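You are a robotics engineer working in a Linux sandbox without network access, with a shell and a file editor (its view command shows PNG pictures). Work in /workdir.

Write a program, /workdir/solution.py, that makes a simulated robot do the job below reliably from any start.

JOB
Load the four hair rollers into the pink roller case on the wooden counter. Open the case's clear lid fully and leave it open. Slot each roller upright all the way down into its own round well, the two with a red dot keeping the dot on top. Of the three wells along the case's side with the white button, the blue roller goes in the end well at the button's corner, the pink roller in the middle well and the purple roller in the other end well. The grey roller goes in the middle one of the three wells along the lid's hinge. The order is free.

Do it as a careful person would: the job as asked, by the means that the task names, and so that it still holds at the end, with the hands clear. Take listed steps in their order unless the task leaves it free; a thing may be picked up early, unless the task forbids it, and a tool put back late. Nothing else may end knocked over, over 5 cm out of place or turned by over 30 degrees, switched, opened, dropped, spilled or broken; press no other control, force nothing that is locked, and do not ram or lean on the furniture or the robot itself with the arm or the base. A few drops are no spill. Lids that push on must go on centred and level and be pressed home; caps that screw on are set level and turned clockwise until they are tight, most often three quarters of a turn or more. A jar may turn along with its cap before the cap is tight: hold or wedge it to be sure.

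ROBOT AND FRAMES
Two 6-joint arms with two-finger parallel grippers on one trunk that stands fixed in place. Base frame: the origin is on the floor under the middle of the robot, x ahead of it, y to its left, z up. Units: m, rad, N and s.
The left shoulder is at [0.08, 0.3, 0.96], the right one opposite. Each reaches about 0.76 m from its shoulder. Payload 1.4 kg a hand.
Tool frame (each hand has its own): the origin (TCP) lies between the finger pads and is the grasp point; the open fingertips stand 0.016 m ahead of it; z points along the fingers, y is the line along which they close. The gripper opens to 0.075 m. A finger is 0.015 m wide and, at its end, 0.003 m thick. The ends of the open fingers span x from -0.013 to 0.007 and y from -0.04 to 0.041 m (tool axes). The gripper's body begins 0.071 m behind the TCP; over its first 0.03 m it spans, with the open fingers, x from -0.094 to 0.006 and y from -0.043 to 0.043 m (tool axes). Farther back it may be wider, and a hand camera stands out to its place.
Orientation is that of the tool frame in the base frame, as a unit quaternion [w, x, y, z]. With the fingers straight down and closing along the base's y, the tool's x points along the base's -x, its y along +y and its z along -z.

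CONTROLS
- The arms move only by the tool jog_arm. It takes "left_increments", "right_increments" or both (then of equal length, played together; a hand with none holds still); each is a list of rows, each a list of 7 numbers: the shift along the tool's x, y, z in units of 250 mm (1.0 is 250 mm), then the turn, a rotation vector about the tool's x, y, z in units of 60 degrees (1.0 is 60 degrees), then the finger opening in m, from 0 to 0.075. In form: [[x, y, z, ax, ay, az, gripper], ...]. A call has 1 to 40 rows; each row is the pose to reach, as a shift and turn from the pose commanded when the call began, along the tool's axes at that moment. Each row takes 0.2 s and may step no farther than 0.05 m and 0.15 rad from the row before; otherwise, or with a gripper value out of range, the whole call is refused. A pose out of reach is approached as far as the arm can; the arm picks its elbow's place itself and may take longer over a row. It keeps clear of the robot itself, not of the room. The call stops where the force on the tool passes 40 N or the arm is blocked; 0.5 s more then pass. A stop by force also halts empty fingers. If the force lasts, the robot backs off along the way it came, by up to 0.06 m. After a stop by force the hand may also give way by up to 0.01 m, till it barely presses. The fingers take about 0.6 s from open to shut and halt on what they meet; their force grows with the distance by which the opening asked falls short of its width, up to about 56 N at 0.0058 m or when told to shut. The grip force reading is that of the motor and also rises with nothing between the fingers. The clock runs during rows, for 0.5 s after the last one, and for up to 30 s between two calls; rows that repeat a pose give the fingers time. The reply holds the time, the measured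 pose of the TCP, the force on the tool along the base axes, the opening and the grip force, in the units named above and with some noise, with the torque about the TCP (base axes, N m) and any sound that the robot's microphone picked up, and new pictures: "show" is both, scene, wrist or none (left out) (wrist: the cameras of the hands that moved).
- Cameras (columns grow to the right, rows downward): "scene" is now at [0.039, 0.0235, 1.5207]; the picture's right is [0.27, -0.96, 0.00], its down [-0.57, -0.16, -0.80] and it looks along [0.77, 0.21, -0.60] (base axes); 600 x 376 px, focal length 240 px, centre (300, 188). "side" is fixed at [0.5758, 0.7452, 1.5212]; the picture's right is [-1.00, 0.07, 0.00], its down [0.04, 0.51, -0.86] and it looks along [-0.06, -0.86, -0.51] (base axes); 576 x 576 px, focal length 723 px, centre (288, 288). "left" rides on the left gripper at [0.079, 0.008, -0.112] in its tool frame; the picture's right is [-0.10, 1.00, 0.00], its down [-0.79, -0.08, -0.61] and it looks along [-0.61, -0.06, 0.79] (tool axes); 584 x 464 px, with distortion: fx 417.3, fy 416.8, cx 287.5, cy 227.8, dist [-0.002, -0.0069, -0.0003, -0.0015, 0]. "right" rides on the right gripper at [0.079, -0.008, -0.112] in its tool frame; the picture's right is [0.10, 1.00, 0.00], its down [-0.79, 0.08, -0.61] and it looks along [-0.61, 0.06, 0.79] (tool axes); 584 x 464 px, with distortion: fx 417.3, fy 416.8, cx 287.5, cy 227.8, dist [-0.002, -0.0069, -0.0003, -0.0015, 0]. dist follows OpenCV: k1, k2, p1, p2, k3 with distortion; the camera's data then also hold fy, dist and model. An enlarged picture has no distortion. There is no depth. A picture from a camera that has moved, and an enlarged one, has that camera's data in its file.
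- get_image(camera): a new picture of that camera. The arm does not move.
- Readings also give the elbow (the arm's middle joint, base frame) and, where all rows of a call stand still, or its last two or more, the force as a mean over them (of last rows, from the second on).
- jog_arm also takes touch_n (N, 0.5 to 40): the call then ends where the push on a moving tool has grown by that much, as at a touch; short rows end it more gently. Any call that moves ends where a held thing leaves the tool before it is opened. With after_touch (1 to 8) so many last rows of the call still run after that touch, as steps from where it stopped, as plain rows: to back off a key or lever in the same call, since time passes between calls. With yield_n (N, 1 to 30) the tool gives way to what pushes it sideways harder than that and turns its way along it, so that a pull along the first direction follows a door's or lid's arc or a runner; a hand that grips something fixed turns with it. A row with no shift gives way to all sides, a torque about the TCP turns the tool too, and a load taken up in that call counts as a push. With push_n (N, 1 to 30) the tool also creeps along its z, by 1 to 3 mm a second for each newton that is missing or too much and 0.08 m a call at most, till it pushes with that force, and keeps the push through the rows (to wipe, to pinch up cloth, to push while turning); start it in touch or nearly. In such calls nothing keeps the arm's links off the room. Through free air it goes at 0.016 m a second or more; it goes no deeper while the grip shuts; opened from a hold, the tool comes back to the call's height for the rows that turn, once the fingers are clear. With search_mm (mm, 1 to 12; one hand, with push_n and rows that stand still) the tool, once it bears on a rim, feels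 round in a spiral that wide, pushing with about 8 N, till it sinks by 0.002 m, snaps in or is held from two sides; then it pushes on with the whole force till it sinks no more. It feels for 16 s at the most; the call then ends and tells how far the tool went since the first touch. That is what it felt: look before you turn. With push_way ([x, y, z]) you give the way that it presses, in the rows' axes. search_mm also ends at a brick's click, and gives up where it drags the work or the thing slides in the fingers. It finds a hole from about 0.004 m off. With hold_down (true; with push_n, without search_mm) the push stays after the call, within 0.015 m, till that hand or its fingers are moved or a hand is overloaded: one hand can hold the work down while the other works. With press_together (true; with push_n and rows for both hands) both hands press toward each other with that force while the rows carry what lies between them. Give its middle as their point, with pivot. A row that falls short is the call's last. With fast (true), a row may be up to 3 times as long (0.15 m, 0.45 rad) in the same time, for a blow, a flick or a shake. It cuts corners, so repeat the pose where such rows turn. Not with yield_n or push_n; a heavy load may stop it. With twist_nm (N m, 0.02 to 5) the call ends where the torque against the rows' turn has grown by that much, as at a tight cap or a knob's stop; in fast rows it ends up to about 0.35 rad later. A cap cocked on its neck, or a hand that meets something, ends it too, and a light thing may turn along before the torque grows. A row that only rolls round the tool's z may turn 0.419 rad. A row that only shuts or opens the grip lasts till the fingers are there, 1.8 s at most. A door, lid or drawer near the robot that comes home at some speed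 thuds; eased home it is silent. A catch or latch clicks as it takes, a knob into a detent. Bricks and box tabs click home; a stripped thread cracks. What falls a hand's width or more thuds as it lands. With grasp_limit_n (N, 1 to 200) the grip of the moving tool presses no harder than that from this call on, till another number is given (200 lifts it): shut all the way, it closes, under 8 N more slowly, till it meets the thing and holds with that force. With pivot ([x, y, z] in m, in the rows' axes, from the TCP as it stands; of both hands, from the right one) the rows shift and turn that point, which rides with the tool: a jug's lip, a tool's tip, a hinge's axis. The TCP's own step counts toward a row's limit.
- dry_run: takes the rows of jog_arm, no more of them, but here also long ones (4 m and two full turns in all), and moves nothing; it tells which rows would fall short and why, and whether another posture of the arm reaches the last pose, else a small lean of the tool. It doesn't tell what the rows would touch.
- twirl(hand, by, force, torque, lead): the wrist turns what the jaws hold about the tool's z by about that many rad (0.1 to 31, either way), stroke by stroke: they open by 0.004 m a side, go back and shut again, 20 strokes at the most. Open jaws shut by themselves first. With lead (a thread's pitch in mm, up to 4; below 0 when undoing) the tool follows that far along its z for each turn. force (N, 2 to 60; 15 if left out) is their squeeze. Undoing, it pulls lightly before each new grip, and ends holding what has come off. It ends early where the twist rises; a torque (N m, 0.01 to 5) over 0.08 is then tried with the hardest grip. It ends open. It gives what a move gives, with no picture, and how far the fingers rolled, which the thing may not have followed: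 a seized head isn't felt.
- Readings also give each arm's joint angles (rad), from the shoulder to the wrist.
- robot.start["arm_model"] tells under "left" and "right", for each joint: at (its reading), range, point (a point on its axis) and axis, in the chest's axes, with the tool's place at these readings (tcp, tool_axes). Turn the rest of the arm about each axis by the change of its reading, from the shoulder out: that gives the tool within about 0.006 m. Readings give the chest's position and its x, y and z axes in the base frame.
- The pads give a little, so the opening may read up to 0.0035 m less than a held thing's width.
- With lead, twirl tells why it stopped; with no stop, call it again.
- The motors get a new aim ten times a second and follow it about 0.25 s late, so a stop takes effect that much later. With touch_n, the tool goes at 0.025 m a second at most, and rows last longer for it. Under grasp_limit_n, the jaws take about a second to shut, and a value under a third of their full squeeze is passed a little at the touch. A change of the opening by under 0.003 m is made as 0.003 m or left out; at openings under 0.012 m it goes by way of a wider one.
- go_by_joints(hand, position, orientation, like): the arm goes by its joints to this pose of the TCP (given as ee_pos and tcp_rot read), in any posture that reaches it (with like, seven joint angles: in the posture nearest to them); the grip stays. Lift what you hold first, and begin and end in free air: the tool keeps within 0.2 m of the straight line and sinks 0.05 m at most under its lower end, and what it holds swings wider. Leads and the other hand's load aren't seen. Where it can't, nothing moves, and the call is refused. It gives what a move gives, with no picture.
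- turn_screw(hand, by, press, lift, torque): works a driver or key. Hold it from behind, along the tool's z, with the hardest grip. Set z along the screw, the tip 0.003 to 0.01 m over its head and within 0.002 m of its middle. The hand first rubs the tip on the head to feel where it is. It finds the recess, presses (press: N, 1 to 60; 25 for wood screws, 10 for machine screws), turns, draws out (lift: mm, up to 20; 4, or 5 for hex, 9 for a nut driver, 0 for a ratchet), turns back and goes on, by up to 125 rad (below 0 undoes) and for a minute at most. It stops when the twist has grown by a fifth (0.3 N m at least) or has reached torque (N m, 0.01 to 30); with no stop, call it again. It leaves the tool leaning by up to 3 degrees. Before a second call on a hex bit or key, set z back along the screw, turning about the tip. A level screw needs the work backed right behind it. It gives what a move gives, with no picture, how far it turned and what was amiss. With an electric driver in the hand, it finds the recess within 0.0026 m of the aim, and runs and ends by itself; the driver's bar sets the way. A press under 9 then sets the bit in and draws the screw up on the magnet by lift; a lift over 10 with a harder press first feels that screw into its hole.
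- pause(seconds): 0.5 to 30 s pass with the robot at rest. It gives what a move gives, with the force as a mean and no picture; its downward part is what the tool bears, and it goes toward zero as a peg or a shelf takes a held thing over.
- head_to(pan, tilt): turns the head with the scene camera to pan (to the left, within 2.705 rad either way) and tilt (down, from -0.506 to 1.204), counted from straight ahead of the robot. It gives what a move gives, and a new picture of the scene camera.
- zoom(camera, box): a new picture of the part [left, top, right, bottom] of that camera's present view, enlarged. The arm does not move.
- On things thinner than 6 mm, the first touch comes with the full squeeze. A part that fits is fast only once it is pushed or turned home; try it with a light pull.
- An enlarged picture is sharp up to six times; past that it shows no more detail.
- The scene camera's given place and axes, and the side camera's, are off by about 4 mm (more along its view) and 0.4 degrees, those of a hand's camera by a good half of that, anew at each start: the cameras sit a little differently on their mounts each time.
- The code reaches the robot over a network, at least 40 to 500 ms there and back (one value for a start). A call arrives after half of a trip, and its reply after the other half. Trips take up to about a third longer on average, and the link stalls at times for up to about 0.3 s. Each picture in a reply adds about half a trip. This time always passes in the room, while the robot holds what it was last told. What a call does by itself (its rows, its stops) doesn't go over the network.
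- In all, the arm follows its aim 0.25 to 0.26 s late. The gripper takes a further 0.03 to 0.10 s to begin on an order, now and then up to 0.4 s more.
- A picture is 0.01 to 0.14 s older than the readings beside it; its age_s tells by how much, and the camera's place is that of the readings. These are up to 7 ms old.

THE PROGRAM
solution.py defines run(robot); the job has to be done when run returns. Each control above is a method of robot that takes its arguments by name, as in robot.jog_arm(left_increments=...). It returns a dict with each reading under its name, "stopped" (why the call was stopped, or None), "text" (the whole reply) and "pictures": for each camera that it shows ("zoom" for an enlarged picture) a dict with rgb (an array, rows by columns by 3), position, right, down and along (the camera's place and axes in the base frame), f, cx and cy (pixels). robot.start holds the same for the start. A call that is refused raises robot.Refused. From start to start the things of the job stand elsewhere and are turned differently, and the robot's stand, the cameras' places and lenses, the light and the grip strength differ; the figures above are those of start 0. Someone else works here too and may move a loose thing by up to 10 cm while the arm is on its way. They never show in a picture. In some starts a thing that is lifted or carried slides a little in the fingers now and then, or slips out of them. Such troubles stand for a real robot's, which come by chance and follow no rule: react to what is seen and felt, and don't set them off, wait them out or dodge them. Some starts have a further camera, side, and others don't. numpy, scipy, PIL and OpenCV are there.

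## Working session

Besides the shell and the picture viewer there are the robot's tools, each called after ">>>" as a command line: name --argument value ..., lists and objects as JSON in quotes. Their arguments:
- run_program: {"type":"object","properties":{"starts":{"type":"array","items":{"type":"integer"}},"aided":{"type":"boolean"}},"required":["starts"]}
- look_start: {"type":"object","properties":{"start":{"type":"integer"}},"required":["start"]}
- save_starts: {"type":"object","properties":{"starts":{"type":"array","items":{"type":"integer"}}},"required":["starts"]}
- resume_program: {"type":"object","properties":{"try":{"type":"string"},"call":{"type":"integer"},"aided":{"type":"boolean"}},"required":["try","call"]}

Start 0 reads:
time_s: 0.0
left_ee_pos: [0.3995, 0.3, 0.8854]
left_tcp_rot: [0.005, 0.0, 1.0, -0.004]
left_wrist_force: [-0.8, 0.2, 0.9]
left_wrist_torque: [-0.03, -0.03, -0.03]
left_finger_gap: 0.0752
left_grip_force: 0.1
left_joint angles: [-0.003, 0.466, 0.0, 1.625, 1.04, 1.562, -0.005]
left_elbow: [0.199, 0.3009, 1.1959]
right_ee_pos: [0.3978, -0.301, 0.8843]
right_tcp_rot: [0.002, -0.001, 1.0, 0.003]
right_wrist_force: [0.0, -0.5, -1.2]
right_wrist_torque: [0.0, -0.04, 0.03]
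right_finger_gap: 0.0752
right_grip_force: 0.1
right_joint angles: [-0.005, 0.468, 0.0, 1.628, 1.042, 1.566, -0.005]
right_elbow: [0.199, -0.301, 1.1959]
chest position: [0.0, -0.0001, 0.9601]
chest axes: [[1.0, 0.0, 0.0], [0.0, 1.0, 0.0], [0.0, 0.0, 1.0]]
head pan, tilt: [0.271, 0.637]
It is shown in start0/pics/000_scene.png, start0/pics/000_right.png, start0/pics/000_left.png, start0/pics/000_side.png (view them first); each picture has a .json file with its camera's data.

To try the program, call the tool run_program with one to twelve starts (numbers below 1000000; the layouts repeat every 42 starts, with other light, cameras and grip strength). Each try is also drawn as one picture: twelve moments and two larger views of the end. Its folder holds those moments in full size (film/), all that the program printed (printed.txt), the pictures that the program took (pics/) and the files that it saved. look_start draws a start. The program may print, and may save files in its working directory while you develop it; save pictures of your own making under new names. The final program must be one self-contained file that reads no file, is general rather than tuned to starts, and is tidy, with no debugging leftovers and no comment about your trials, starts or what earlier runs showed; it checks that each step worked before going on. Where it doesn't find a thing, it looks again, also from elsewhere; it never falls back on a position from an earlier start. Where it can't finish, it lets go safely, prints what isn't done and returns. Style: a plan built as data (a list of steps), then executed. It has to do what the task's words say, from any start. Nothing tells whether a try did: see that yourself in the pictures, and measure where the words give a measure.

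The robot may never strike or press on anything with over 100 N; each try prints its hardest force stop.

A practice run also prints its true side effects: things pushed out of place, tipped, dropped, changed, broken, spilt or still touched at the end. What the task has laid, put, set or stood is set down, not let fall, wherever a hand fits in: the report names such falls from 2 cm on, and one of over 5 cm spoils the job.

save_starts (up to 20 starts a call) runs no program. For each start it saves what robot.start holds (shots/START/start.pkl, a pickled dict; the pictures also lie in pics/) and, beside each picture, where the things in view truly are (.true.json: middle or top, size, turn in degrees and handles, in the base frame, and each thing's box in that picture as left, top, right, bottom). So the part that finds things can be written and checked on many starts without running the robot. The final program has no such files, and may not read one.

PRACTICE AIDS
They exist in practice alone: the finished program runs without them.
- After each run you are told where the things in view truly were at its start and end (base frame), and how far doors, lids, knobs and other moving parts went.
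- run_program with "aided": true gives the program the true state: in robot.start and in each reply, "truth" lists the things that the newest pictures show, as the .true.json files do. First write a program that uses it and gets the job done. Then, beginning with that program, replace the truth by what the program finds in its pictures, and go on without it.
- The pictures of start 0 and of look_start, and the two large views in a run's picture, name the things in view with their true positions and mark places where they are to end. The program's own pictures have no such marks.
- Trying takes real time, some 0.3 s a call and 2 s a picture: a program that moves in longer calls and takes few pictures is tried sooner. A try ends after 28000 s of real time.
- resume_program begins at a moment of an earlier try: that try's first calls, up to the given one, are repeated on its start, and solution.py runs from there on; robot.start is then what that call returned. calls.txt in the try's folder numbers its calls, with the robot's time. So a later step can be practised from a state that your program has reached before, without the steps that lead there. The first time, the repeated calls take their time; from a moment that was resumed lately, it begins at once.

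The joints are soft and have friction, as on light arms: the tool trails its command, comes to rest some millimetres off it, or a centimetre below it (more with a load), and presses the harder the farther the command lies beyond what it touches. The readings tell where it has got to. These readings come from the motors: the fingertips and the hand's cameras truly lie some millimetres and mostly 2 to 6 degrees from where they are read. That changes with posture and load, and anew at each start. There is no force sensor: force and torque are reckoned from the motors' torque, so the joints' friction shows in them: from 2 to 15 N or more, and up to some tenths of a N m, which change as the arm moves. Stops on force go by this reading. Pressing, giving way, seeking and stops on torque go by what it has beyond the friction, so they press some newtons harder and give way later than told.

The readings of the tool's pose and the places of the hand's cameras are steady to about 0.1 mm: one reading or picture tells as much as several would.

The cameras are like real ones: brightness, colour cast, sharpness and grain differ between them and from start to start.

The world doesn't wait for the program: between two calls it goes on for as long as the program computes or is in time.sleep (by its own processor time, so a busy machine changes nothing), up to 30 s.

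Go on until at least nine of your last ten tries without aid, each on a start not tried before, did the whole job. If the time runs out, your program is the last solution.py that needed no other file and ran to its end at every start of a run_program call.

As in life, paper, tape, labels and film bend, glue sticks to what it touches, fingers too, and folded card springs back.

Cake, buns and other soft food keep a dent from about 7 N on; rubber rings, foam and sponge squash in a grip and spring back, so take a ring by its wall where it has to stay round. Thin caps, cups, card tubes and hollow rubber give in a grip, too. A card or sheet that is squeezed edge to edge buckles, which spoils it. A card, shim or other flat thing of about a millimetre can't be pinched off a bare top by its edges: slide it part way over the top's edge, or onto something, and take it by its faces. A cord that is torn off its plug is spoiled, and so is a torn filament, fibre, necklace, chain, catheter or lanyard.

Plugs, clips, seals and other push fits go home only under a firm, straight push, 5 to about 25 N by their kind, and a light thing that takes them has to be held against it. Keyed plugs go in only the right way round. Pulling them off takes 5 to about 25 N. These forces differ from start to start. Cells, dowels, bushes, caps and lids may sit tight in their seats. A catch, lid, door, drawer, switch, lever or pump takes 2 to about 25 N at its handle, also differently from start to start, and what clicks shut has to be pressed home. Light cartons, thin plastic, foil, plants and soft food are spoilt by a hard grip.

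```bash
cd /workdir; ls -laR . | head -50; for f in start0/pics/*.json; do echo $f; cat $f; echo; done; nproc; free -g; python3 -c "import cv2, scipy, numpy; print(cv2.__version__, scipy.__version__, numpy.__version__)"
```

```text
.:
total 16
drwxr-xr-x  4 agent agent 4096 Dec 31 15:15 .
drwxr-xr-x 22 root  root  4096 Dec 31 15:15 ..
drwxr-xr-x  2 agent agent 4096 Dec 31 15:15 pics
drwxr-xr-x  3 agent agent 4096 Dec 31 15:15 start0

./pics:
total 8
drwxr-xr-x 2 agent agent 4096 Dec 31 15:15 .
drwxr-xr-x 4 agent agent 4096 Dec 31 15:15 ..

./start0:
total 12
drwxr-xr-x 3 agent agent 4096 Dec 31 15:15 .
drwxr-xr-x 4 agent agent 4096 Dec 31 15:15 ..
drwxr-xr-x 2 agent agent 4096 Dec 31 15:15 pics

./start0/pics:
total 1392
drwxr-xr-x 2 agent agent   4096 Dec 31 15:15 .
drwxr-xr-x 3 agent agent   4096 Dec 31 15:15 ..
-rw-r--r-- 1 agent agent    277 Jan  1  1970 000_left.json
-rw-r--r-- 1 agent agent 322680 Jan  1  1970 000_left.png
-rw-r--r-- 1 agent agent    278 Jan  1  1970 000_right.json
-rw-r--r-- 1 agent agent 271392 Jan  1  1970 000_right.png
-rw-r--r-- 1 agent agent    196 Jan  1  1970 000_scene.json
-rw-r--r-- 1 agent agent 341751 Jan  1  1970 000_scene.png
-rw-r--r-- 1 agent agent    198 Jan  1  1970 000_side.json
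-rw-r--r-- 1 agent agent 455986 Jan  1  1970 000_side.png
start0/pics/000_left.json
{"position": [0.318, 0.3087, 0.9955], "right": [0.0983, 0.9952, -0.0064], "down": [0.7809, -0.0732, 0.6205], "along": [0.6169, -0.066, -0.7842], "f": 417.3, "cx": 287.5, "cy": 227.8, "fy": 416.8, "dist": [-0.002, -0.0069, -0.0003, -0.0015, 0], "model": "radial", "age_s": 0.07}
start0/pics/000_right.json
{"position": [0.3177, -0.3104, 0.9961], "right": [-0.098, 0.9951, 0.0065], "down": [0.7853, 0.0733, 0.6148], "along": [0.6113, 0.0654, -0.7886], "f": 417.3, "cx": 287.5, "cy": 227.8, "fy": 416.8, "dist": [-0.002, -0.0069, -0.0003, -0.0015, 0], "model": "radial", "age_s": 0.068}
start0/pics/000_scene.json
{"position": [0.039, 0.0235, 1.5207], "right": [0.267, -0.9637, 0.0], "down": [-0.5737, -0.1589, -0.8035], "along": [0.7743, 0.2145, -0.5953], "f": 239.9, "cx": 300.0, "cy": 188.0, "age_s": 0.074}
start0/pics/000_side.json
{"position": [0.5758, 0.7452, 1.5212], "right": [-0.9974, 0.0718, 0.0], "down": [0.0365, 0.5066, -0.8614], "along": [-0.0619, -0.8592, -0.5079], "f": 723.2, "cx": 288.0, "cy": 288.0, "age_s": 0.081}
2
               total        used        free      shared  buff/cache   available
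Mem:               3           0           3           0           0           3
Swap:              0           0           0
4.12.0 1.16.1 2.3.5
```

View /workdir/start0/pics/000_scene.png

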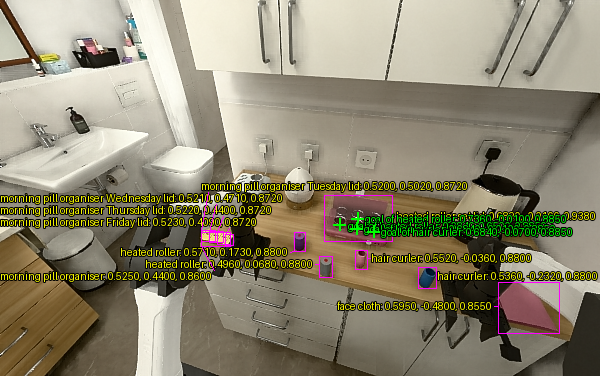

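View /workdir/start0/pics/000_right.png

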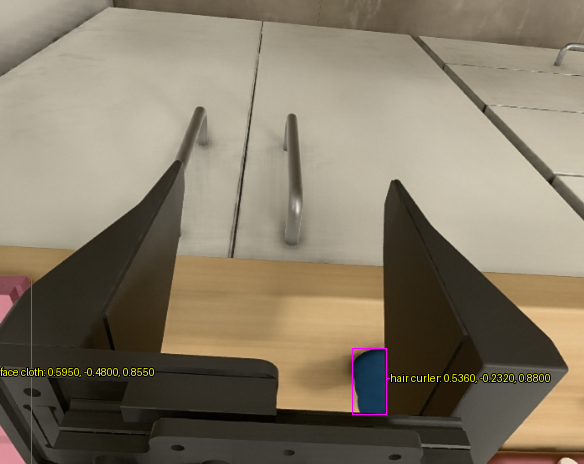

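View /workdir/start0/pics/000_left.png

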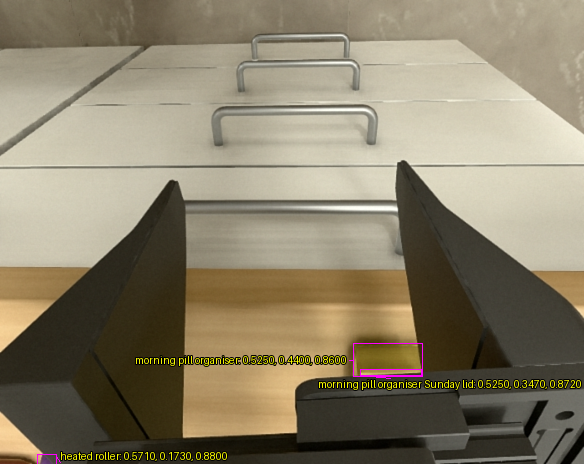

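View /workdir/start0/pics/000_side.png

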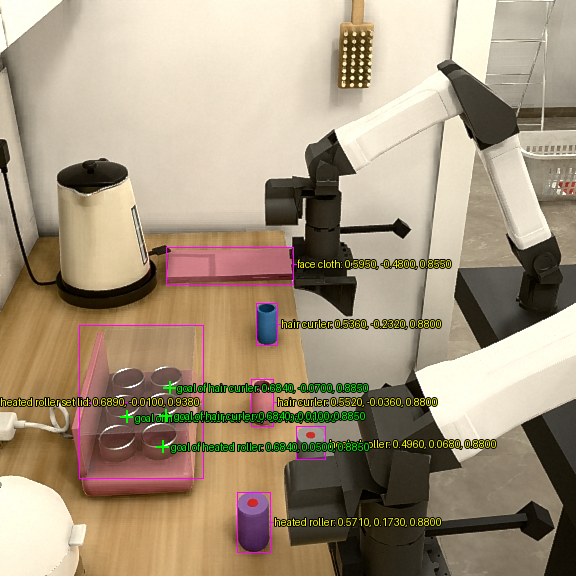

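>>> save_starts --starts '[0,1,2,3,4,5,6,7,8,9,10,11,12,13,14,15,16,17,18,19]'

```text
shots/0: start.pkl, pics/000_scene.true.json, pics/000_right.true.json, pics/000_left.true.json, pics/000_side.true.json
shots/1: start.pkl, pics/000_scene.true.json, pics/000_right.true.json, pics/000_left.true.json, pics/000_side.true.json
shots/2: start.pkl, pics/000_scene.true.json, pics/000_right.true.json, pics/000_left.true.json, pics/000_side.true.json
shots/3: start.pkl, pics/000_scene.true.json, pics/000_right.true.json, pics/000_left.true.json, pics/000_side.true.json
shots/4: start.pkl, pics/000_scene.true.json, pics/000_right.true.json, pics/000_left.true.json, pics/000_side.true.json
shots/5: start.pkl, pics/000_scene.true.json, pics/000_right.true.json, pics/000_left.true.json, pics/000_side.true.json
shots/6: start.pkl, pics/000_scene.true.json, pics/000_right.true.json, pics/000_left.true.json, pics/000_side.true.json
shots/7: start.pkl, pics/000_scene.true.json, pics/000_right.true.json, pics/000_left.true.json, pics/000_side.true.json
shots/8: start.pkl, pics/000_scene.true.json, pics/000_right.true.json, pics/000_left.true.json
shots/9: start.pkl, pics/000_scene.true.json, pics/000_right.true.json, pics/000_left.true.json, pics/000_side.true.json
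shots/10: start.pkl, pics/000_scene.true.json, pics/000_right.true.json, pics/000_left.true.json, pics/000_side.true.json
shots/11: start.pkl, pics/000_scene.true.json, pics/000_right.true.json, pics/000_left.true.json, pics/000_side.true.json
shots/12: start.pkl, pics/000_scene.true.json, pics/000_right.true.json, pics/000_left.true.json, pics/000_side.true.json
shots/13: start.pkl, pics/000_scene.true.json, pics/000_right.true.json, pics/000_left.true.json, pics/000_side.true.json
shots/14: start.pkl, pics/000_scene.true.json, pics/000_right.true.json, pics/000_left.true.json, pics/000_side.true.json
shots/15: start.pkl, pics/000_scene.true.json, pics/000_right.true.json, pics/000_left.true.json, pics/000_side.true.json
shots/16: start.pkl, pics/000_scene.true.json, pics/000_right.true.json, pics/000_left.true.json
shots/17: start.pkl, pics/000_scene.true.json, pics/000_right.true.json, pics/000_left.true.json, pics/000_side.true.json
shots/18: start.pkl, pics/000_scene.true.json, pics/000_right.true.json, pics/000_left.true.json, pics/000_side.true.json
shots/19: start.pkl, pics/000_scene.true.json, pics/000_right.true.json, pics/000_left.true.json
```

```bash
cd /workdir; ls shots/0 shots/0/pics; cat shots/0/pics/000_scene.true.json; echo; cat shots/0/pics/000_side.true.json; echo; python3 -c "
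import pickle, numpy as np
s=pickle.load(open('shots/0/start.pkl','rb'))
for k,v in s.items():
    if k=='pictures':
        for c,p in v.items(): print(c,{a:(b.shape if hasattr(b,'shape') and b.ndim>1 else b) for a,b in p.items()})
    else: print(k,repr(v))
"
```

```text
shots/0:
pics
start.pkl

shots/0/pics:
000_left.json
000_left.png
000_left.true.json
000_right.json
000_right.png
000_right.true.json
000_scene.json
000_scene.png
000_scene.true.json
000_side.json
000_side.png
000_side.true.json
{"time_s": 0.0, "things": [{"name": "heated roller set lid", "centre": [0.689, -0.01, 0.938], "handles": [[0.633, -0.01, 0.923]], "moves": "turns", "axis": [0.0, 1.0, 0.0], "pivot": [0.772, -0.01, 0.96], "now": -0.0, "shut_open": [0.0, 105.0], "box": [324, 195, 392, 241]}, {"name": "heated roller", "centre": [0.496, 0.068, 0.88], "size": [0.036, 0.036, 0.06], "yaw": -174.0, "tilt": 0, "foot_top_z": [0.85, 0.91], "box": [319, 256, 332, 277]}, {"name": "back middle roller well", "top": [0.736, -0.01, 0.885], "size": [0.041, 0.041], "yaw": -90.0}, {"name": "heated roller", "centre": [0.571, 0.173, 0.88], "size": [0.036, 0.036, 0.06], "yaw": -137.0, "tilt": 0, "foot_top_z": [0.85, 0.91], "box": [294, 232, 305, 251]}, {"name": "front left roller well", "top": [0.684, 0.05, 0.885], "size": [0.041, 0.041], "yaw": -90.0}, {"name": "hair curler", "centre": [0.552, -0.036, 0.88], "size": [0.03, 0.03, 0.06], "yaw": 52.0, "tilt": 0, "foot_top_z": [0.85, 0.91], "box": [355, 250, 367, 269]}, {"name": "front middle roller well", "top": [0.684, -0.01, 0.885], "size": [0.041, 0.041], "yaw": -90.0}, {"name": "hair curler", "centre": [0.536, -0.232, 0.88], "size": [0.034, 0.034, 0.06], "yaw": -87.0, "tilt": 0, "foot_top_z": [0.85, 0.91], "box": [418, 267, 436, 288]}, {"name": "front right roller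 well", "top": [0.684, -0.07, 0.885], "size": [0.041, 0.041], "yaw": -90.0}, {"name": "morning pill organiser Sunday lid", "centre": [0.525, 0.347, 0.872], "handles": [[0.503, 0.346, 0.872]], "moves": "turns", "axis": [-0.03, 1.0, 0.0], "pivot": [0.546, 0.441, 0.871], "now": -0.0, "shut_open": [0.0, 115.0]}, {"name": "morning pill organiser Friday lid", "centre": [0.523, 0.409, 0.872], "handles": [[0.501, 0.408, 0.872]], "moves": "turns", "axis": [-0.03, 1.0, 0.0], "pivot": [0.546, 0.441, 0.871], "now": -0.0, "shut_open": [0.0, 115.0], "box": [225, 234, 233, 245]}, {"name": "morning pill organiser Thursday lid", "centre": [0.522, 0.44, 0.872], "handles": [[0.5, 0.439, 0.872]], "moves": "turns", "axis": [-0.03, 1.0, 0.0], "pivot": [0.546, 0.441, 0.871], "now": -0.0, "shut_open": [0.0, 115.0], "box": [217, 232, 230, 244]}, {"name": "morning pill organiser", "centre": [0.525, 0.44, 0.86], "size": [0.217, 0.042, 0.02], "yaw": -88.0, "tilt": 0, "foot_top_z": [0.85, 0.87], "box": [201, 232, 230, 246]}, {"name": "morning pill organiser Wednesday lid", "centre": [0.521, 0.471, 0.872], "handles": [[0.499, 0.47, 0.872]], "moves": "turns", "axis": [-0.03, 1.0, 0.0], "pivot": [0.546, 0.441, 0.871], "now": -0.0, "shut_open": [0.0, 115.0], "box": [209, 231, 223, 242]}, {"name": "morning pill organiser Tuesday lid", "centre": [0.52, 0.502, 0.872], "handles": [[0.498, 0.501, 0.872]], "moves": "turns", "axis": [-0.03, 1.0, 0.0], "pivot": [0.546, 0.441, 0.871], "now": -0.0, "shut_open": [0.0, 115.0], "box": [201, 230, 215, 241]}, {"name": "face cloth", "centre": [0.595, -0.48, 0.855], "corners": [[0.716, -0.545, 0.853], [0.714, -0.426, 0.853], [0.474, -0.424, 0.853], [0.477, -0.544, 0.853]], "top_z": 0.859, "own_corners": [[0.474, -0.424, 0.853], [0.474, -0.427, 0.859], [0.713, -0.429, 0.859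], [0.714, -0.426, 0.853]], "lies_open": 0.59, "box": [498, 282, 559, 333]}]}
{"time_s": 0.0, "things": [{"name": "heated roller set lid", "centre": [0.689, -0.01, 0.938], "handles": [[0.633, -0.01, 0.923]], "moves": "turns", "axis": [0.0, 1.0, 0.0], "pivot": [0.772, -0.01, 0.96], "now": -0.0, "shut_open": [0.0, 105.0], "box": [79, 325, 203, 478]}, {"name": "heated roller", "centre": [0.496, 0.068, 0.88], "size": [0.036, 0.036, 0.06], "yaw": -174.0, "tilt": 0, "foot_top_z": [0.85, 0.91], "box": [296, 426, 325, 459]}, {"name": "back middle roller well", "top": [0.736, -0.01, 0.885], "size": [0.041, 0.041], "yaw": -90.0}, {"name": "heated roller", "centre": [0.571, 0.173, 0.88], "size": [0.036, 0.036, 0.06], "yaw": -137.0, "tilt": 0, "foot_top_z": [0.85, 0.91], "box": [237, 492, 270, 552]}, {"name": "front left roller well", "top": [0.684, 0.05, 0.885], "size": [0.041, 0.041], "yaw": -90.0}, {"name": "hair curler", "centre": [0.552, -0.036, 0.88], "size": [0.03, 0.03, 0.06], "yaw": 52.0, "tilt": 0, "foot_top_z": [0.85, 0.91], "box": [251, 379, 273, 426]}, {"name": "front middle roller well", "top": [0.684, -0.01, 0.885], "size": [0.041, 0.041], "yaw": -90.0}, {"name": "hair curler", "centre": [0.536, -0.232, 0.88], "size": [0.034, 0.034, 0.06], "yaw": -87.0, "tilt": 0, "foot_top_z": [0.85, 0.91], "box": [256, 303, 277, 345]}, {"name": "front right roller well", "top": [0.684, -0.07, 0.885], "size": [0.041, 0.041], "yaw": -90.0}, {"name": "morning pill organiser Sunday lid", "centre": [0.525, 0.347, 0.872], "handles": [[0.503, 0.346, 0.872]], "moves": "turns", "axis": [-0.03, 1.0, 0.0], "pivot": [0.546, 0.441, 0.871], "now": -0.0, "shut_open": [0.0, 115.0]}, {"name": "morning pill organiser Friday lid", "centre": [0.523, 0.409, 0.872], "handles": [[0.501, 0.408, 0.872]], "moves":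 "turns", "axis": [-0.03, 1.0, 0.0], "pivot": [0.546, 0.441, 0.871], "now": -0.0, "shut_open": [0.0, 115.0]}, {"name": "morning pill organiser Thursday lid", "centre": [0.522, 0.44, 0.872], "handles": [[0.5, 0.439, 0.872]], "moves": "turns", "axis": [-0.03, 1.0, 0.0], "pivot": [0.546, 0.441, 0.871], "now": -0.0, "shut_open": [0.0, 115.0]}, {"name": "morning pill organiser", "centre": [0.525, 0.44, 0.86], "size": [0.217, 0.042, 0.02], "yaw": -88.0, "tilt": 0, "foot_top_z": [0.85, 0.87]}, {"name": "morning pill organiser Wednesday lid", "centre": [0.521, 0.471, 0.872], "handles": [[0.499, 0.47, 0.872]], "moves": "turns", "axis": [-0.03, 1.0, 0.0], "pivot": [0.546, 0.441, 0.871], "now": -0.0, "shut_open": [0.0, 115.0]}, {"name": "morning pill organiser Tuesday lid", "centre": [0.52, 0.502, 0.872], "handles": [[0.498, 0.501, 0.872]], "moves": "turns", "axis": [-0.03, 1.0, 0.0], "pivot": [0.546, 0.441, 0.871], "now": -0.0, "shut_open": [0.0, 115.0]}, {"name": "face cloth", "centre": [0.595, -0.48, 0.855], "corners": [[0.716, -0.545, 0.853], [0.714, -0.426, 0.853], [0.474, -0.424, 0.853], [0.477, -0.544, 0.853]], "top_z": 0.859, "own_corners": [[0.474, -0.424, 0.853], [0.474, -0.427, 0.859], [0.713, -0.429, 0.859], [0.714, -0.426, 0.853]], "lies_open": 0.59, "box": [166, 247, 293, 284]}]}
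stopped None
text 'time_s: 0.0\nleft_ee_pos: [0.3995, 0.3, 0.8854]\nleft_tcp_rot: [0.005, 0.0, 1.0, -0.004]\nleft_wrist_force: [-0.8, 0.2, 0.9]\nleft_wrist_torque: [-0.03, -0.03, -0.03]\nleft_finger_gap: 0.0752\nleft_grip_force: 0.1\nleft_joint angles: [-0.003, 0.466, 0.0, 1.625, 1.04, 1.562, -0.005]\nleft_elbow: [0.199, 0.3009, 1.1959]\nright_ee_pos: [0.3978, -0.301, 0.8843]\nright_tcp_rot: [0.002, -0.001, 1.0, 0.003]\nright_wrist_force: [0.0, -0.5, -1.2]\nright_wrist_torque: [0.0, -0.04, 0.03]\nright_finger_gap: 0.0752\nright_grip_force: 0.1\nright_joint angles: [-0.005, 0.468, 0.0, 1.628, 1.042, 1.566, -0.005]\nright_elbow: [0.199, -0.301, 1.1959]\nchest position: [0.0, -0.0001, 0.9601]\nchest axes: [[1.0, 0.0, 0.0], [0.0, 1.0, 0.0], [0.0, 0.0, 1.0]]\nhead pan, tilt: [0.271, 0.637]'
time_s 0.0
left_ee_pos [0.3995, 0.3, 0.8854]
left_tcp_rot [0.005, 0.0, 1.0, -0.004]
left_wrist_force [-0.8, 0.2, 0.9]
left_wrist_torque [-0.03, -0.03, -0.03]
left_finger_gap 0.0752
left_grip_force 0.1
left_joint angles [-0.003, 0.466, 0.0, 1.625, 1.04, 1.562, -0.005]
left_elbow [0.199, 0.3009, 1.1959]
right_ee_pos [0.3978, -0.301, 0.8843]
right_tcp_rot [0.002, -0.001, 1.0, 0.003]
right_wrist_force [0.0, -0.5, -1.2]
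right_wrist_torque [0.0, -0.04, 0.03]
right_finger_gap 0.0752
right_grip_force 0.1
right_joint angles [-0.005, 0.468, 0.0, 1.628, 1.042, 1.566, -0.005]
right_elbow [0.199, -0.301, 1.1959]
chest position [0.0, -0.0001, 0.9601]
chest axes [[1.0, 0.0, 0.0], [0.0, 1.0, 0.0], [0.0, 0.0, 1.0]]
head pan, tilt [0.271, 0.637]
scene {'position': array([0.039 , 0.0235, 1.5207]), 'right': array([ 0.267 , -0.9637,  0.    ]), 'down': array([-0.5737, -0.1589, -0.8035]), 'along': array([ 0.7743,  0.2145, -0.5953]), 'f': 239.9, 'cx': 300.0, 'cy': 188.0, 'age_s': 0.074, 'rgb': (376, 600, 3)}
right {'position': array([ 0.3177, -0.3104,  0.9961]), 'right': array([-0.098 ,  0.9951,  0.0065]), 'down': array([0.7853, 0.0733, 0.6148]), 'along': array([ 0.6113,  0.0654, -0.7886]), 'f': 417.3, 'cx': 287.5, 'cy': 227.8, 'fy': 416.8, 'dist': array([-0.002 , -0.0069, -0.0003, -0.0015,  0.    ]), 'model': 'radial', 'age_s': 0.068, 'rgb': (464, 584, 3)}
left {'position': array([0.318 , 0.3087, 0.9955]), 'right': array([ 0.0983,  0.9952, -0.0064]), 'down': array([ 0.7809, -0.0732,  0.6205]), 'along': array([ 0.6169, -0.066 , -0.7842]), 'f': 417.3, 'cx': 287.5, 'cy': 227.8, 'fy': 416.8, 'dist': array([-0.002 , -0.0069, -0.0003, -0.0015,  0.    ]), 'model': 'radial', 'age_s': 0.07, 'rgb': (464, 584, 3)}
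side {'position': array([0.5758, 0.7452, 1.5212]), 'right': array([-0.9974,  0.0718,  0.    ]), 'down': array([ 0.0365,  0.5066, -0.8614]), 'along': array([-0.0619, -0.8592, -0.5079]), 'f': 723.2, 'cx': 288.0, 'cy': 288.0, 'age_s': 0.081, 'rgb': (576, 576, 3)}
arm_model {'left': {'at': [-0.00419, 0.466, 0.0, 1.6249, 1.04091, 1.56242, -0.00454], 'range': [[-2.58309, 3.01942], [-1.53589, 2.05949], [0.0, 0.0], [0.03491, 3.05433], [-1.53589, 1.53589], [0.03491, 3.10669], [-2.05949, 2.05949]], 'point': [[0.06, 0.3, -0.0409], [0.08, 0.3001, 0.0], [0.08, 0.3001, 0.0], [0.1986, 0.3005, 0.2358], [0.441, 0.3016, 0.1661], [0.4813, 0.3017, 0.0925], [0.4421, 0.3013, 0.0569]], 'axis': [[0.0, 0.0, -1.0], [-0.0041, 1.0, 0.0], [0.0, 0.0, 0.0], [-0.0041, 1.0, 0.0], [-0.0041, 1.0, 0.0], [0.9999, 0.0041, 0.0097], [-0.0098, 0.0083, 0.9999]], 'slides': [False, False, False, False, False, False, False], 'tcp': [0.3994, 0.3002, -0.0746], 'tool_axes': [[-1.0, 0.0005, -0.0098], [0.0005, 1.0, -0.0083], [0.0098, -0.0083, -0.9999]]}, 'right': {'at': [-0.00489, 0.4674, 0.0, 1.62874, 1.04266, 1.56486, -0.00593], 'range': [[-2.58309, 3.01942], [-1.53589, 2.05949], [0.0, 0.0], [0.03491, 3.05433], [-1.53589, 1.53589], [0.03491, 3.10669], [-2.05949, 2.05949]], 'point': [[0.06, -0.3, -0.0409], [0.08, -0.3001, 0.0], [0.08, -0.3001, 0.0], [0.199, -0.3007, 0.2357], [0.441, -0.3019, 0.1647], [0.4807, -0.3021, 0.0908], [0.4413, -0.3017, 0.0554]], 'axis': [[0.0, 0.0, 1.0], [0.005, 1.0, 0.0], [0.0, 0.0, 0.0], [0.005, 1.0, 0.0], [0.005, 1.0, 0.0], [-1.0, 0.005, -0.0027], [0.0027, 0.0058, -1.0]], 'slides': [False, False, False, False, False, False, False], 'tcp': [0.3977, -0.301, -0.0757], 'tool_axes': [[-1.0, -0.0009, -0.0028], [-0.0009, 1.0, 0.0058], [0.0027, 0.0058, -1.0]]}}
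```

>>> save_starts --starts '[20,21,22,23,24,25,26,27,28,29,30,31]'

```text
shots/20: start.pkl, pics/000_scene.true.json, pics/000_right.true.json, pics/000_left.true.json, pics/000_side.true.json
shots/21: start.pkl, pics/000_scene.true.json, pics/000_right.true.json, pics/000_left.true.json, pics/000_side.true.json
shots/22: start.pkl, pics/000_scene.true.json, pics/000_right.true.json, pics/000_left.true.json, pics/000_side.true.json
shots/23: start.pkl, pics/000_scene.true.json, pics/000_right.true.json, pics/000_left.true.json, pics/000_side.true.json
shots/24: start.pkl, pics/000_scene.true.json, pics/000_right.true.json, pics/000_left.true.json
shots/25: start.pkl, pics/000_scene.true.json, pics/000_right.true.json, pics/000_left.true.json, pics/000_side.true.json
shots/26: start.pkl, pics/000_scene.true.json, pics/000_right.true.json, pics/000_left.true.json, pics/000_side.true.json
shots/27: start.pkl, pics/000_scene.true.json, pics/000_right.true.json, pics/000_left.true.json, pics/000_side.true.json
shots/28: start.pkl, pics/000_scene.true.json, pics/000_right.true.json, pics/000_left.true.json, pics/000_side.true.json
shots/29: start.pkl, pics/000_scene.true.json, pics/000_right.true.json, pics/000_left.true.json, pics/000_side.true.json
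shots/30: start.pkl, pics/000_scene.true.json, pics/000_right.true.json, pics/000_left.true.json, pics/000_side.true.json
shots/31: start.pkl, pics/000_scene.true.json, pics/000_right.true.json, pics/000_left.true.json, pics/000_side.true.json
```

```bash
cd /workdir; mkdir -p dev view; cat > dev/summ.py <<'E'
import json,glob,pickle,sys,numpy as np
for s in range(42):
    try: st=pickle.load(open(f'shots/{s}/start.pkl','rb'))
    except: continue
    th={}
    for f in glob.glob(f'shots/{s}/pics/*.true.json'):
        for t in json.load(open(f))['things']:
            key=(t['name'],tuple(t.get('centre',t.get('top'))))
            th[key]=t
    print('---',s,'head',st['head pan, tilt'],'chest',st['chest position'],'L',st['left_ee_pos'],'R',st['right_ee_pos'],list(st['pictures']), 'f',st['pictures']['scene']['f'], st['pictures']['scene']['position'])
    oth=[]
    for k,t in sorted(th.items()):
        n=t['name']
        if 'roller set' in n: print('  ',n,t['centre'],t.get('handles'),t.get('axis'),t.get('pivot'),t.get('now'),t.get('shut_open'),t.get('size'),t.get('yaw'))
        elif 'well' in n: print('  ',n,t['top'],t['size'],t['yaw'])
        elif 'roller' in n or 'curler' in n: print('  ',n,t['centre'],t['size'],t['tilt'])
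        elif 'lid' not in n: oth.append((n,t.get('centre',t.get('top'))))
    print('   other',oth)
E
python3 dev/summ.py | head -150
```

```text
--- 0 head [0.271, 0.637] chest [0.0, -0.0001, 0.9601] L [0.3995, 0.3, 0.8854] R [0.3978, -0.301, 0.8843] ['scene', 'right', 'left', 'side'] f 239.9 [0.039  0.0235 1.5207]
   back middle roller well [0.736, -0.01, 0.885] [0.041, 0.041] -90.0
   front left roller well [0.684, 0.05, 0.885] [0.041, 0.041] -90.0
   front middle roller well [0.684, -0.01, 0.885] [0.041, 0.041] -90.0
   front right roller well [0.684, -0.07, 0.885] [0.041, 0.041] -90.0
   hair curler [0.536, -0.232, 0.88] [0.034, 0.034, 0.06] 0
   hair curler [0.552, -0.036, 0.88] [0.03, 0.03, 0.06] 0
   heated roller [0.496, 0.068, 0.88] [0.036, 0.036, 0.06] 0
   heated roller [0.571, 0.173, 0.88] [0.036, 0.036, 0.06] 0
   heated roller set lid [0.689, -0.01, 0.938] [[0.633, -0.01, 0.923]] [0.0, 1.0, 0.0] [0.772, -0.01, 0.96] -0.0 [0.0, 105.0] None None
   other [('face cloth', [0.595, -0.48, 0.855]), ('morning pill organiser', [0.525, 0.44, 0.86])]
--- 1 head [-0.215, 0.756] chest [0.0001, 0.0, 0.96] L [0.397, 0.2992, 0.8854] R [0.3963, -0.2991, 0.8841] ['scene', 'right', 'left', 'side'] f 308.4 [ 0.0356 -0.0178  1.5107]
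   back middle roller well [0.736, -0.01, 0.885] [0.041, 0.041] -90.0
   front left roller well [0.684, 0.05, 0.885] [0.041, 0.041] -90.0
   front middle roller well [0.684, -0.01, 0.885] [0.041, 0.041] -90.0
   front right roller well [0.684, -0.07, 0.885] [0.041, 0.041] -90.0
   hair curler [0.52, -0.141, 0.88] [0.034, 0.034, 0.06] 0
   hair curler [0.606, -0.004, 0.88] [0.03, 0.03, 0.06] 0
   heated roller [0.512, 0.063, 0.88] [0.036, 0.036, 0.06] 0
   heated roller [0.599, 0.155, 0.88] [0.036, 0.036, 0.06] 0
   heated roller set lid [0.689, -0.01, 0.938] [[0.633, -0.01, 0.923]] [0.0, 1.0, 0.0] [0.772, -0.01, 0.96] -0.0 [0.0, 105.0] None None
   other [('morning pill organiser', [0.525, 0.44, 0.86])]
--- 2 head [-0.155, 0.756] chest [0.0001, 0.0002, 0.9602] L [0.3977, 0.3021, 0.8855] R [0.3979, -0.2999, 0.8843] ['scene', 'right', 'left', 'side'] f 234.2 [ 0.0366 -0.0128  1.5106]
   back middle roller well [0.736, -0.01, 0.885] [0.041, 0.041] -90.0
   front left roller well [0.684, 0.05, 0.885] [0.041, 0.041] -90.0
   front middle roller well [0.684, -0.01, 0.885] [0.041, 0.041] -90.0
   front right roller well [0.684, -0.07, 0.885] [0.041, 0.041] -90.0
   hair curler [0.589, -0.193, 0.88] [0.03, 0.03, 0.06] 0
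   hair curler [0.651, -0.218, 0.88] [0.034, 0.034, 0.06] 0
   heated roller [0.509, -0.004, 0.88] [0.036, 0.036, 0.06] 0
   heated roller [0.573, 0.119, 0.88] [0.036, 0.036, 0.06] 0
   heated roller set lid [0.689, -0.01, 0.938] [[0.633, -0.01, 0.923]] [0.0, 1.0, 0.0] [0.772, -0.01, 0.96] -0.0 [0.0, 105.0] None None
   other [('morning pill organiser', [0.525, 0.44, 0.86]), ('saline bottle', [0.61, 0.44, 0.909])]
--- 3 head [-0.162, 0.86] chest [0.0, 0.0001, 0.9599] L [0.3977, 0.2999, 0.8852] R [0.394, -0.3002, 0.8842] ['scene', 'right', 'left', 'side'] f 228.9 [ 0.0314 -0.0127  1.5022]
   back middle roller well [0.736, -0.01, 0.885] [0.041, 0.041] -90.0
   front left roller well [0.684, 0.05, 0.885] [0.041, 0.041] -90.0
   front middle roller well [0.684, -0.01, 0.885] [0.041, 0.041] -90.0
   front right roller well [0.684, -0.07, 0.885] [0.041, 0.041] -90.0
   hair curler [0.529, -0.183, 0.88] [0.034, 0.034, 0.06] 0
   hair curler [0.576, -0.049, 0.88] [0.03, 0.03, 0.06] 0
   heated roller [0.52, 0.013, 0.88] [0.036, 0.036, 0.06] 0
   heated roller [0.575, 0.15, 0.88] [0.036, 0.036, 0.06] 0
   heated roller set lid [0.689, -0.01, 0.938] [[0.633, -0.01, 0.923]] [0.0, 1.0, 0.0] [0.772, -0.01, 0.96] -0.0 [0.0, 105.0] None None
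   other [('morning pill organiser', [0.525, 0.44, 0.86])]
--- 4 head [0.106, 0.895] chest [-0.0002, -0.0, 0.9599] L [0.3969, 0.3006, 0.8849] R [0.3965, -0.2988, 0.8837] ['scene', 'right', 'left', 'side'] f 253.5 [0.0301 0.0082 1.4994]
   back middle roller well [0.736, -0.01, 0.885] [0.041, 0.041] -90.0
   front left roller well [0.684, 0.05, 0.885] [0.041, 0.041] -90.0
   front middle roller well [0.684, -0.01, 0.885] [0.041, 0.041] -90.0
   front right roller well [0.684, -0.07, 0.885] [0.041, 0.041] -90.0
   hair curler [0.588, -0.02, 0.88] [0.03, 0.03, 0.06] 0
   hair curler [0.675, -0.195, 0.88] [0.034, 0.034, 0.06] 0
   heated roller [0.52, 0.037, 0.88] [0.036, 0.036, 0.06] 0
   heated roller [0.59, 0.154, 0.88] [0.036, 0.036, 0.06] 0
   heated roller set lid [0.689, -0.01, 0.938] [[0.633, -0.01, 0.923]] [0.0, 1.0, 0.0] [0.772, -0.01, 0.96] -0.0 [0.0, 105.0] None None
   other [('morning pill organiser', [0.525, 0.44, 0.86]), ('saline bottle', [0.61, 0.44, 0.909])]
--- 5 head [0.108, 0.845] chest [-0.0, 0.0, 0.96] L [0.3976, 0.2999, 0.8855] R [0.3972, -0.3022, 0.8843] ['scene', 'right', 'left', 'side'] f 270.9 [0.0328 0.0086 1.5034]
   back middle roller well [0.736, -0.01, 0.885] [0.041, 0.041] -90.0
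   front left roller well [0.684, 0.05, 0.885] [0.041, 0.041] -90.0
   front middle roller well [0.684, -0.01, 0.885] [0.041, 0.041] -90.0
   front right roller well [0.684, -0.07, 0.885] [0.041, 0.041] -90.0
   hair curler [0.505, -0.073, 0.88] [0.034, 0.034, 0.06] 0
   hair curler [0.606, -0.075, 0.88] [0.03, 0.03, 0.06] 0
   heated roller [0.511, 0.069, 0.88] [0.036, 0.036, 0.06] 0
   heated roller [0.579, 0.143, 0.88] [0.036, 0.036, 0.06] 0
   heated roller set lid [0.689, -0.01, 0.938] [[0.633, -0.01, 0.923]] [0.0, 1.0, 0.0] [0.772, -0.01, 0.96] -0.0 [0.0, 105.0] None None
   other [('morning pill organiser', [0.525, 0.44, 0.86]), ('saline bottle', [0.61, 0.44, 0.909])]
--- 6 head [-0.26, 0.89] chest [-0.0001, 0.0, 0.9601] L [0.3987, 0.2975, 0.8848] R [0.3971, -0.3, 0.8845] ['scene', 'right', 'left', 'side'] f 288.4 [ 0.0283 -0.0198  1.4998]
   back middle roller well [0.736, -0.01, 0.885] [0.041, 0.041] -90.0
   front left roller well [0.684, 0.05, 0.885] [0.041, 0.041] -90.0
   front middle roller well [0.684, -0.01, 0.885] [0.041, 0.041] -90.0
   front right roller well [0.684, -0.07, 0.885] [0.041, 0.041] -90.0
   hair curler [0.516, -0.058, 0.88] [0.03, 0.03, 0.06] 0
   hair curler [0.534, -0.245, 0.88] [0.034, 0.034, 0.06] 0
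   heated roller [0.562, 0.068, 0.88] [0.036, 0.036, 0.06] 0
   heated roller [0.601, 0.161, 0.88] [0.036, 0.036, 0.06] 0
   heated roller set lid [0.689, -0.01, 0.938] [[0.633, -0.01, 0.923]] [0.0, 1.0, 0.0] [0.772, -0.01, 0.96] -0.0 [0.0, 105.0] None None
   other [('morning pill organiser', [0.525, 0.44, 0.86])]
--- 7 head [-0.291, 0.881] chest [0.0, -0.0001, 0.9601] L [0.3993, 0.3018, 0.8862] R [0.3987, -0.3003, 0.8843] ['scene', 'right', 'left', 'side'] f 250.5 [ 0.0281 -0.0222  1.5005]
   back middle roller well [0.736, -0.01, 0.885] [0.041, 0.041] -90.0
   front left roller well [0.684, 0.05, 0.885] [0.041, 0.041] -90.0
   front right roller well [0.684, -0.07, 0.885] [0.041, 0.041] -90.0
   hair curler [0.533, -0.029, 0.88] [0.03, 0.03, 0.06] 0
   hair curler [0.569, -0.125, 0.88] [0.034, 0.034, 0.06] 0
   heated roller [0.515, 0.057, 0.88] [0.036, 0.036, 0.06] 0
   heated roller [0.577, 0.168, 0.88] [0.036, 0.036, 0.06] 0
   heated roller set lid [0.689, -0.01, 0.938] [[0.633, -0.01, 0.923]] [0.0, 1.0, 0.0] [0.772, -0.01, 0.96] -0.0 [0.0, 105.0] None None
   other [('face cloth', [0.595, -0.48, 0.855]), ('first aid unit top drawer', [0.667, 0.29, 0.707]), ('inhaler cup', [0.62, 0.53, 0.885]), ('morning pill organiser', [0.525, 0.44, 0.86])]
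--- 8 head [0.262, 0.737] chest [-0.0, -0.0002, 0.96] L [0.3966, 0.3007, 0.885] R [0.3965, -0.3027, 0.8842] ['scene', 'right', 'left'] f 304.2 [0.0355 0.0218 1.5122]
   back middle roller well [0.736, -0.01, 0.885] [0.041, 0.041] -90.0
   front left roller well [0.684, 0.05, 0.885] [0.041, 0.041] -90.0
   front middle roller well [0.684, -0.01, 0.885] [0.041, 0.041] -90.0
   front right roller well [0.684, -0.07, 0.885] [0.041, 0.041] -90.0
   hair curler [0.535, -0.049, 0.88] [0.03, 0.03, 0.06] 0
   hair curler [0.537, -0.163, 0.88] [0.034, 0.034, 0.06] 0
   heated roller [0.523, 0.027, 0.88] [0.036, 0.036, 0.06] 0
   heated roller [0.574, 0.148, 0.88] [0.036, 0.036, 0.06] 0
   heated roller set lid [0.689, -0.01, 0.938] [[0.633, -0.01, 0.923]] [0.0, 1.0, 0.0] [0.772, -0.01, 0.96] -0.0 [0.0, 105.0] None None
   other [('morning pill organiser', [0.525, 0.44, 0.86]), ('saline bottle', [0.61, 0.44, 0.909])]
--- 9 head [-0.045, 0.735] chest [-0.0001, -0.0001, 0.9599] L [0.3941, 0.2974, 0.8925] R [0.3968, -0.3003, 0.8842] ['scene', 'right', 'left', 'side'] f 303.3 [ 0.0384 -0.0039  1.5124]
   back middle roller well [0.736, -0.06, 0.885] [0.041, 0.041] -90.0
   front left roller well [0.684, 0.0, 0.885] [0.041, 0.041] -90.0
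   front right roller well [0.684, -0.12, 0.885] [0.041, 0.041] -90.0
   hair curler [0.515, -0.03, 0.88] [0.03, 0.03, 0.06] 0
   hair curler [0.667, -0.219, 0.88] [0.034, 0.034, 0.06] 0
   heated roller [0.511, 0.025, 0.88] [0.036, 0.036, 0.06] 0
   heated roller [0.549, 0.105, 0.88] [0.036, 0.036, 0.06] 0
   heated roller set lid [0.689, -0.06, 0.938] [[0.633, -0.06, 0.923]] [0.0, 1.0, 0.0] [0.772, -0.06, 0.96] -0.0 [0.0, 105.0] None None
   other [('morning pill organiser', [0.525, 0.39, 0.86]), ('saline bottle', [0.61, 0.39, 0.909])]
--- 10 head [-0.051, 0.71] chest [-0.0001, 0.0002, 0.96] L [0.3977, 0.3031, 0.8847] R [0.3976, -0.3025, 0.8846] ['scene', 'right', 'left', 'side'] f 251.5 [ 0.0394 -0.0043  1.5145]
   back middle roller well [0.736, -0.01, 0.885] [0.041, 0.041] -90.0
   front left roller well [0.684, 0.05, 0.885] [0.041, 0.041] -90.0
   front middle roller well [0.684, -0.01, 0.885] [0.041, 0.041] -90.0
   front right roller well [0.684, -0.07, 0.885] [0.041, 0.041] -90.0
   hair curler [0.585, -0.071, 0.88] [0.03, 0.03, 0.06] 0
   hair curler [0.701, -0.178, 0.88] [0.034, 0.034, 0.06] 0
   heated roller [0.527, -0.001, 0.88] [0.036, 0.036, 0.06] 0
   heated roller [0.6, 0.13, 0.88] [0.036, 0.036, 0.06] 0
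   heated roller set lid [0.689, -0.01, 0.938] [[0.633, -0.01, 0.923]] [0.0, 1.0, 0.0] [0.772, -0.01, 0.96] -0.0 [0.0, 105.0] None None
   other [('morning pill organiser', [0.525, 0.44, 0.86]), ('saline bottle', [0.61, 0.44, 0.909])]
--- 11 head [-0.073, 0.799] chest [0.0001, -0.0001, 0.9599] L [0.398, 0.3, 0.8856] R [0.3963, -0.3027, 0.8845] ['scene', 'right', 'left', 'side'] f 263.3 [ 0.0353 -0.0059  1.5069]
   back middle roller well [0.736, -0.01, 0.885] [0.041, 0.041] -90.0
   front left roller well [0.684, 0.05, 0.885] [0.041, 0.041] -90.0
   front right roller well [0.684, -0.07, 0.885] [0.041, 0.041] -90.0
   hair curler [0.508, -0.063, 0.88] [0.03, 0.03, 0.06] 0
   hair curler [0.605, -0.041, 0.88] [0.034, 0.034, 0.06] 0
   heated roller [0.505, 0.036, 0.88] [0.036, 0.036, 0.06] 0
   heated roller [0.595, 0.153, 0.88] [0.036, 0.036, 0.06] 0
   heated roller set lid [0.689, -0.01, 0.938] [[0.633, -0.01, 0.923]] [0.0, 1.0, 0.0] [0.772, -0.01, 0.96] -0.0 [0.0, 105.0] None None
   other [('morning pill organiser', [0.525, 0.44, 0.86]), ('saline bottle', [0.61, 0.44, 0.909])]
--- 12 head [-0.218, 0.803] chest [0.0001, 0.0002, 0.9601] L [0.3968, 0.2973, 0.8845] R [0.3967, -0.2997, 0.8845] ['scene', 'right', 'left', 'side'] f 285.0 [ 0.0334 -0.0176  1.5067]
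   back middle roller well [0.736, -0.01, 0.885] [0.041, 0.041] -90.0
   front left roller well [0.684, 0.05, 0.885] [0.041, 0.041] -90.0
   front middle roller well [0.684, -0.01, 0.885] [0.041, 0.041] -90.0
   front right roller well [0.684, -0.07, 0.885] [0.041, 0.041] -90.0
   hair curler [0.525, -0.194, 0.88] [0.03, 0.03, 0.06] 0
   hair curler [0.57, -0.27, 0.88] [0.034, 0.034, 0.06] 0
   heated roller [0.536, 0.035, 0.88] [0.036, 0.036, 0.06] 0
   heated roller [0.601, 0.16, 0.88] [0.036, 0.036, 0.06] 0
   heated roller set lid [0.689, -0.01, 0.938] [[0.633, -0.01, 0.923]] [0.0, 1.0, 0.0] [0.772, -0.01, 0.96] -0.0 [0.0, 105.0] None None
   other [('morning pill organiser', [0.525, 0.44, 0.86])]
--- 13 head [-0.325, 0.764] chest [0.0001, 0.0001, 0.9601] L [0.397, 0.3004, 0.8848] R [0.3986, -0.3004, 0.8844] ['scene', 'right', 'left', 'side'] f 291.8 [ 0.0328 -0.0266  1.5099]
   back middle roller well [0.736, -0.06, 0.885] [0.041, 0.041] -90.0
   front left roller well [0.684, 0.0, 0.885] [0.041, 0.041] -90.0
   front middle roller well [0.684, -0.06, 0.885] [0.041, 0.041] -90.0
   front right roller well [0.684, -0.12, 0.885] [0.041, 0.041] -90.0
   hair curler [0.506, -0.186, 0.88] [0.03, 0.03, 0.06] 0
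   hair curler [0.562, -0.224, 0.88] [0.034, 0.034, 0.06] 0
   heated roller [0.5, 0.0, 0.88] [0.036, 0.036, 0.06] 0
   heated roller [0.596, 0.098, 0.88] [0.036, 0.036, 0.06] 0
   heated roller set lid [0.689, -0.06, 0.938] [[0.633, -0.06, 0.923]] [0.0, 1.0, 0.0] [0.772, -0.06, 0.96] -0.0 [0.0, 105.0] None NoneTraceback (most recent call last):
  File "/workdir/dev/summ.py", line 10, in <module>
    print('---',s,'head',st['head pan, tilt'],'chest',st['chest position'],'L',st['left_ee_pos'],'R',st['right_ee_pos'],list(st['pictures']), 'f',st['pictures']['scene']['f'], st['pictures']['scene']['position'])
    ~~~~~^^^^^^^^^^^^^^^^^^^^^^^^^^^^^^^^^^^^^^^^^^^^^^^^^^^^^^^^^^^^^^^^^^^^^^^^^^^^^^^^^^^^^^^^^^^^^^^^^^^^^^^^^^^^^^^^^^^^^^^^^^^^^^^^^^^^^^^^^^^^^^^^^^^^^^^^^^^^^^^^^^^^^^^^^^^^^^^^^^^^^^^^^^^^^^^^^^^^^^^^^^^
BrokenPipeError: [Errno 32] Broken pipe
```

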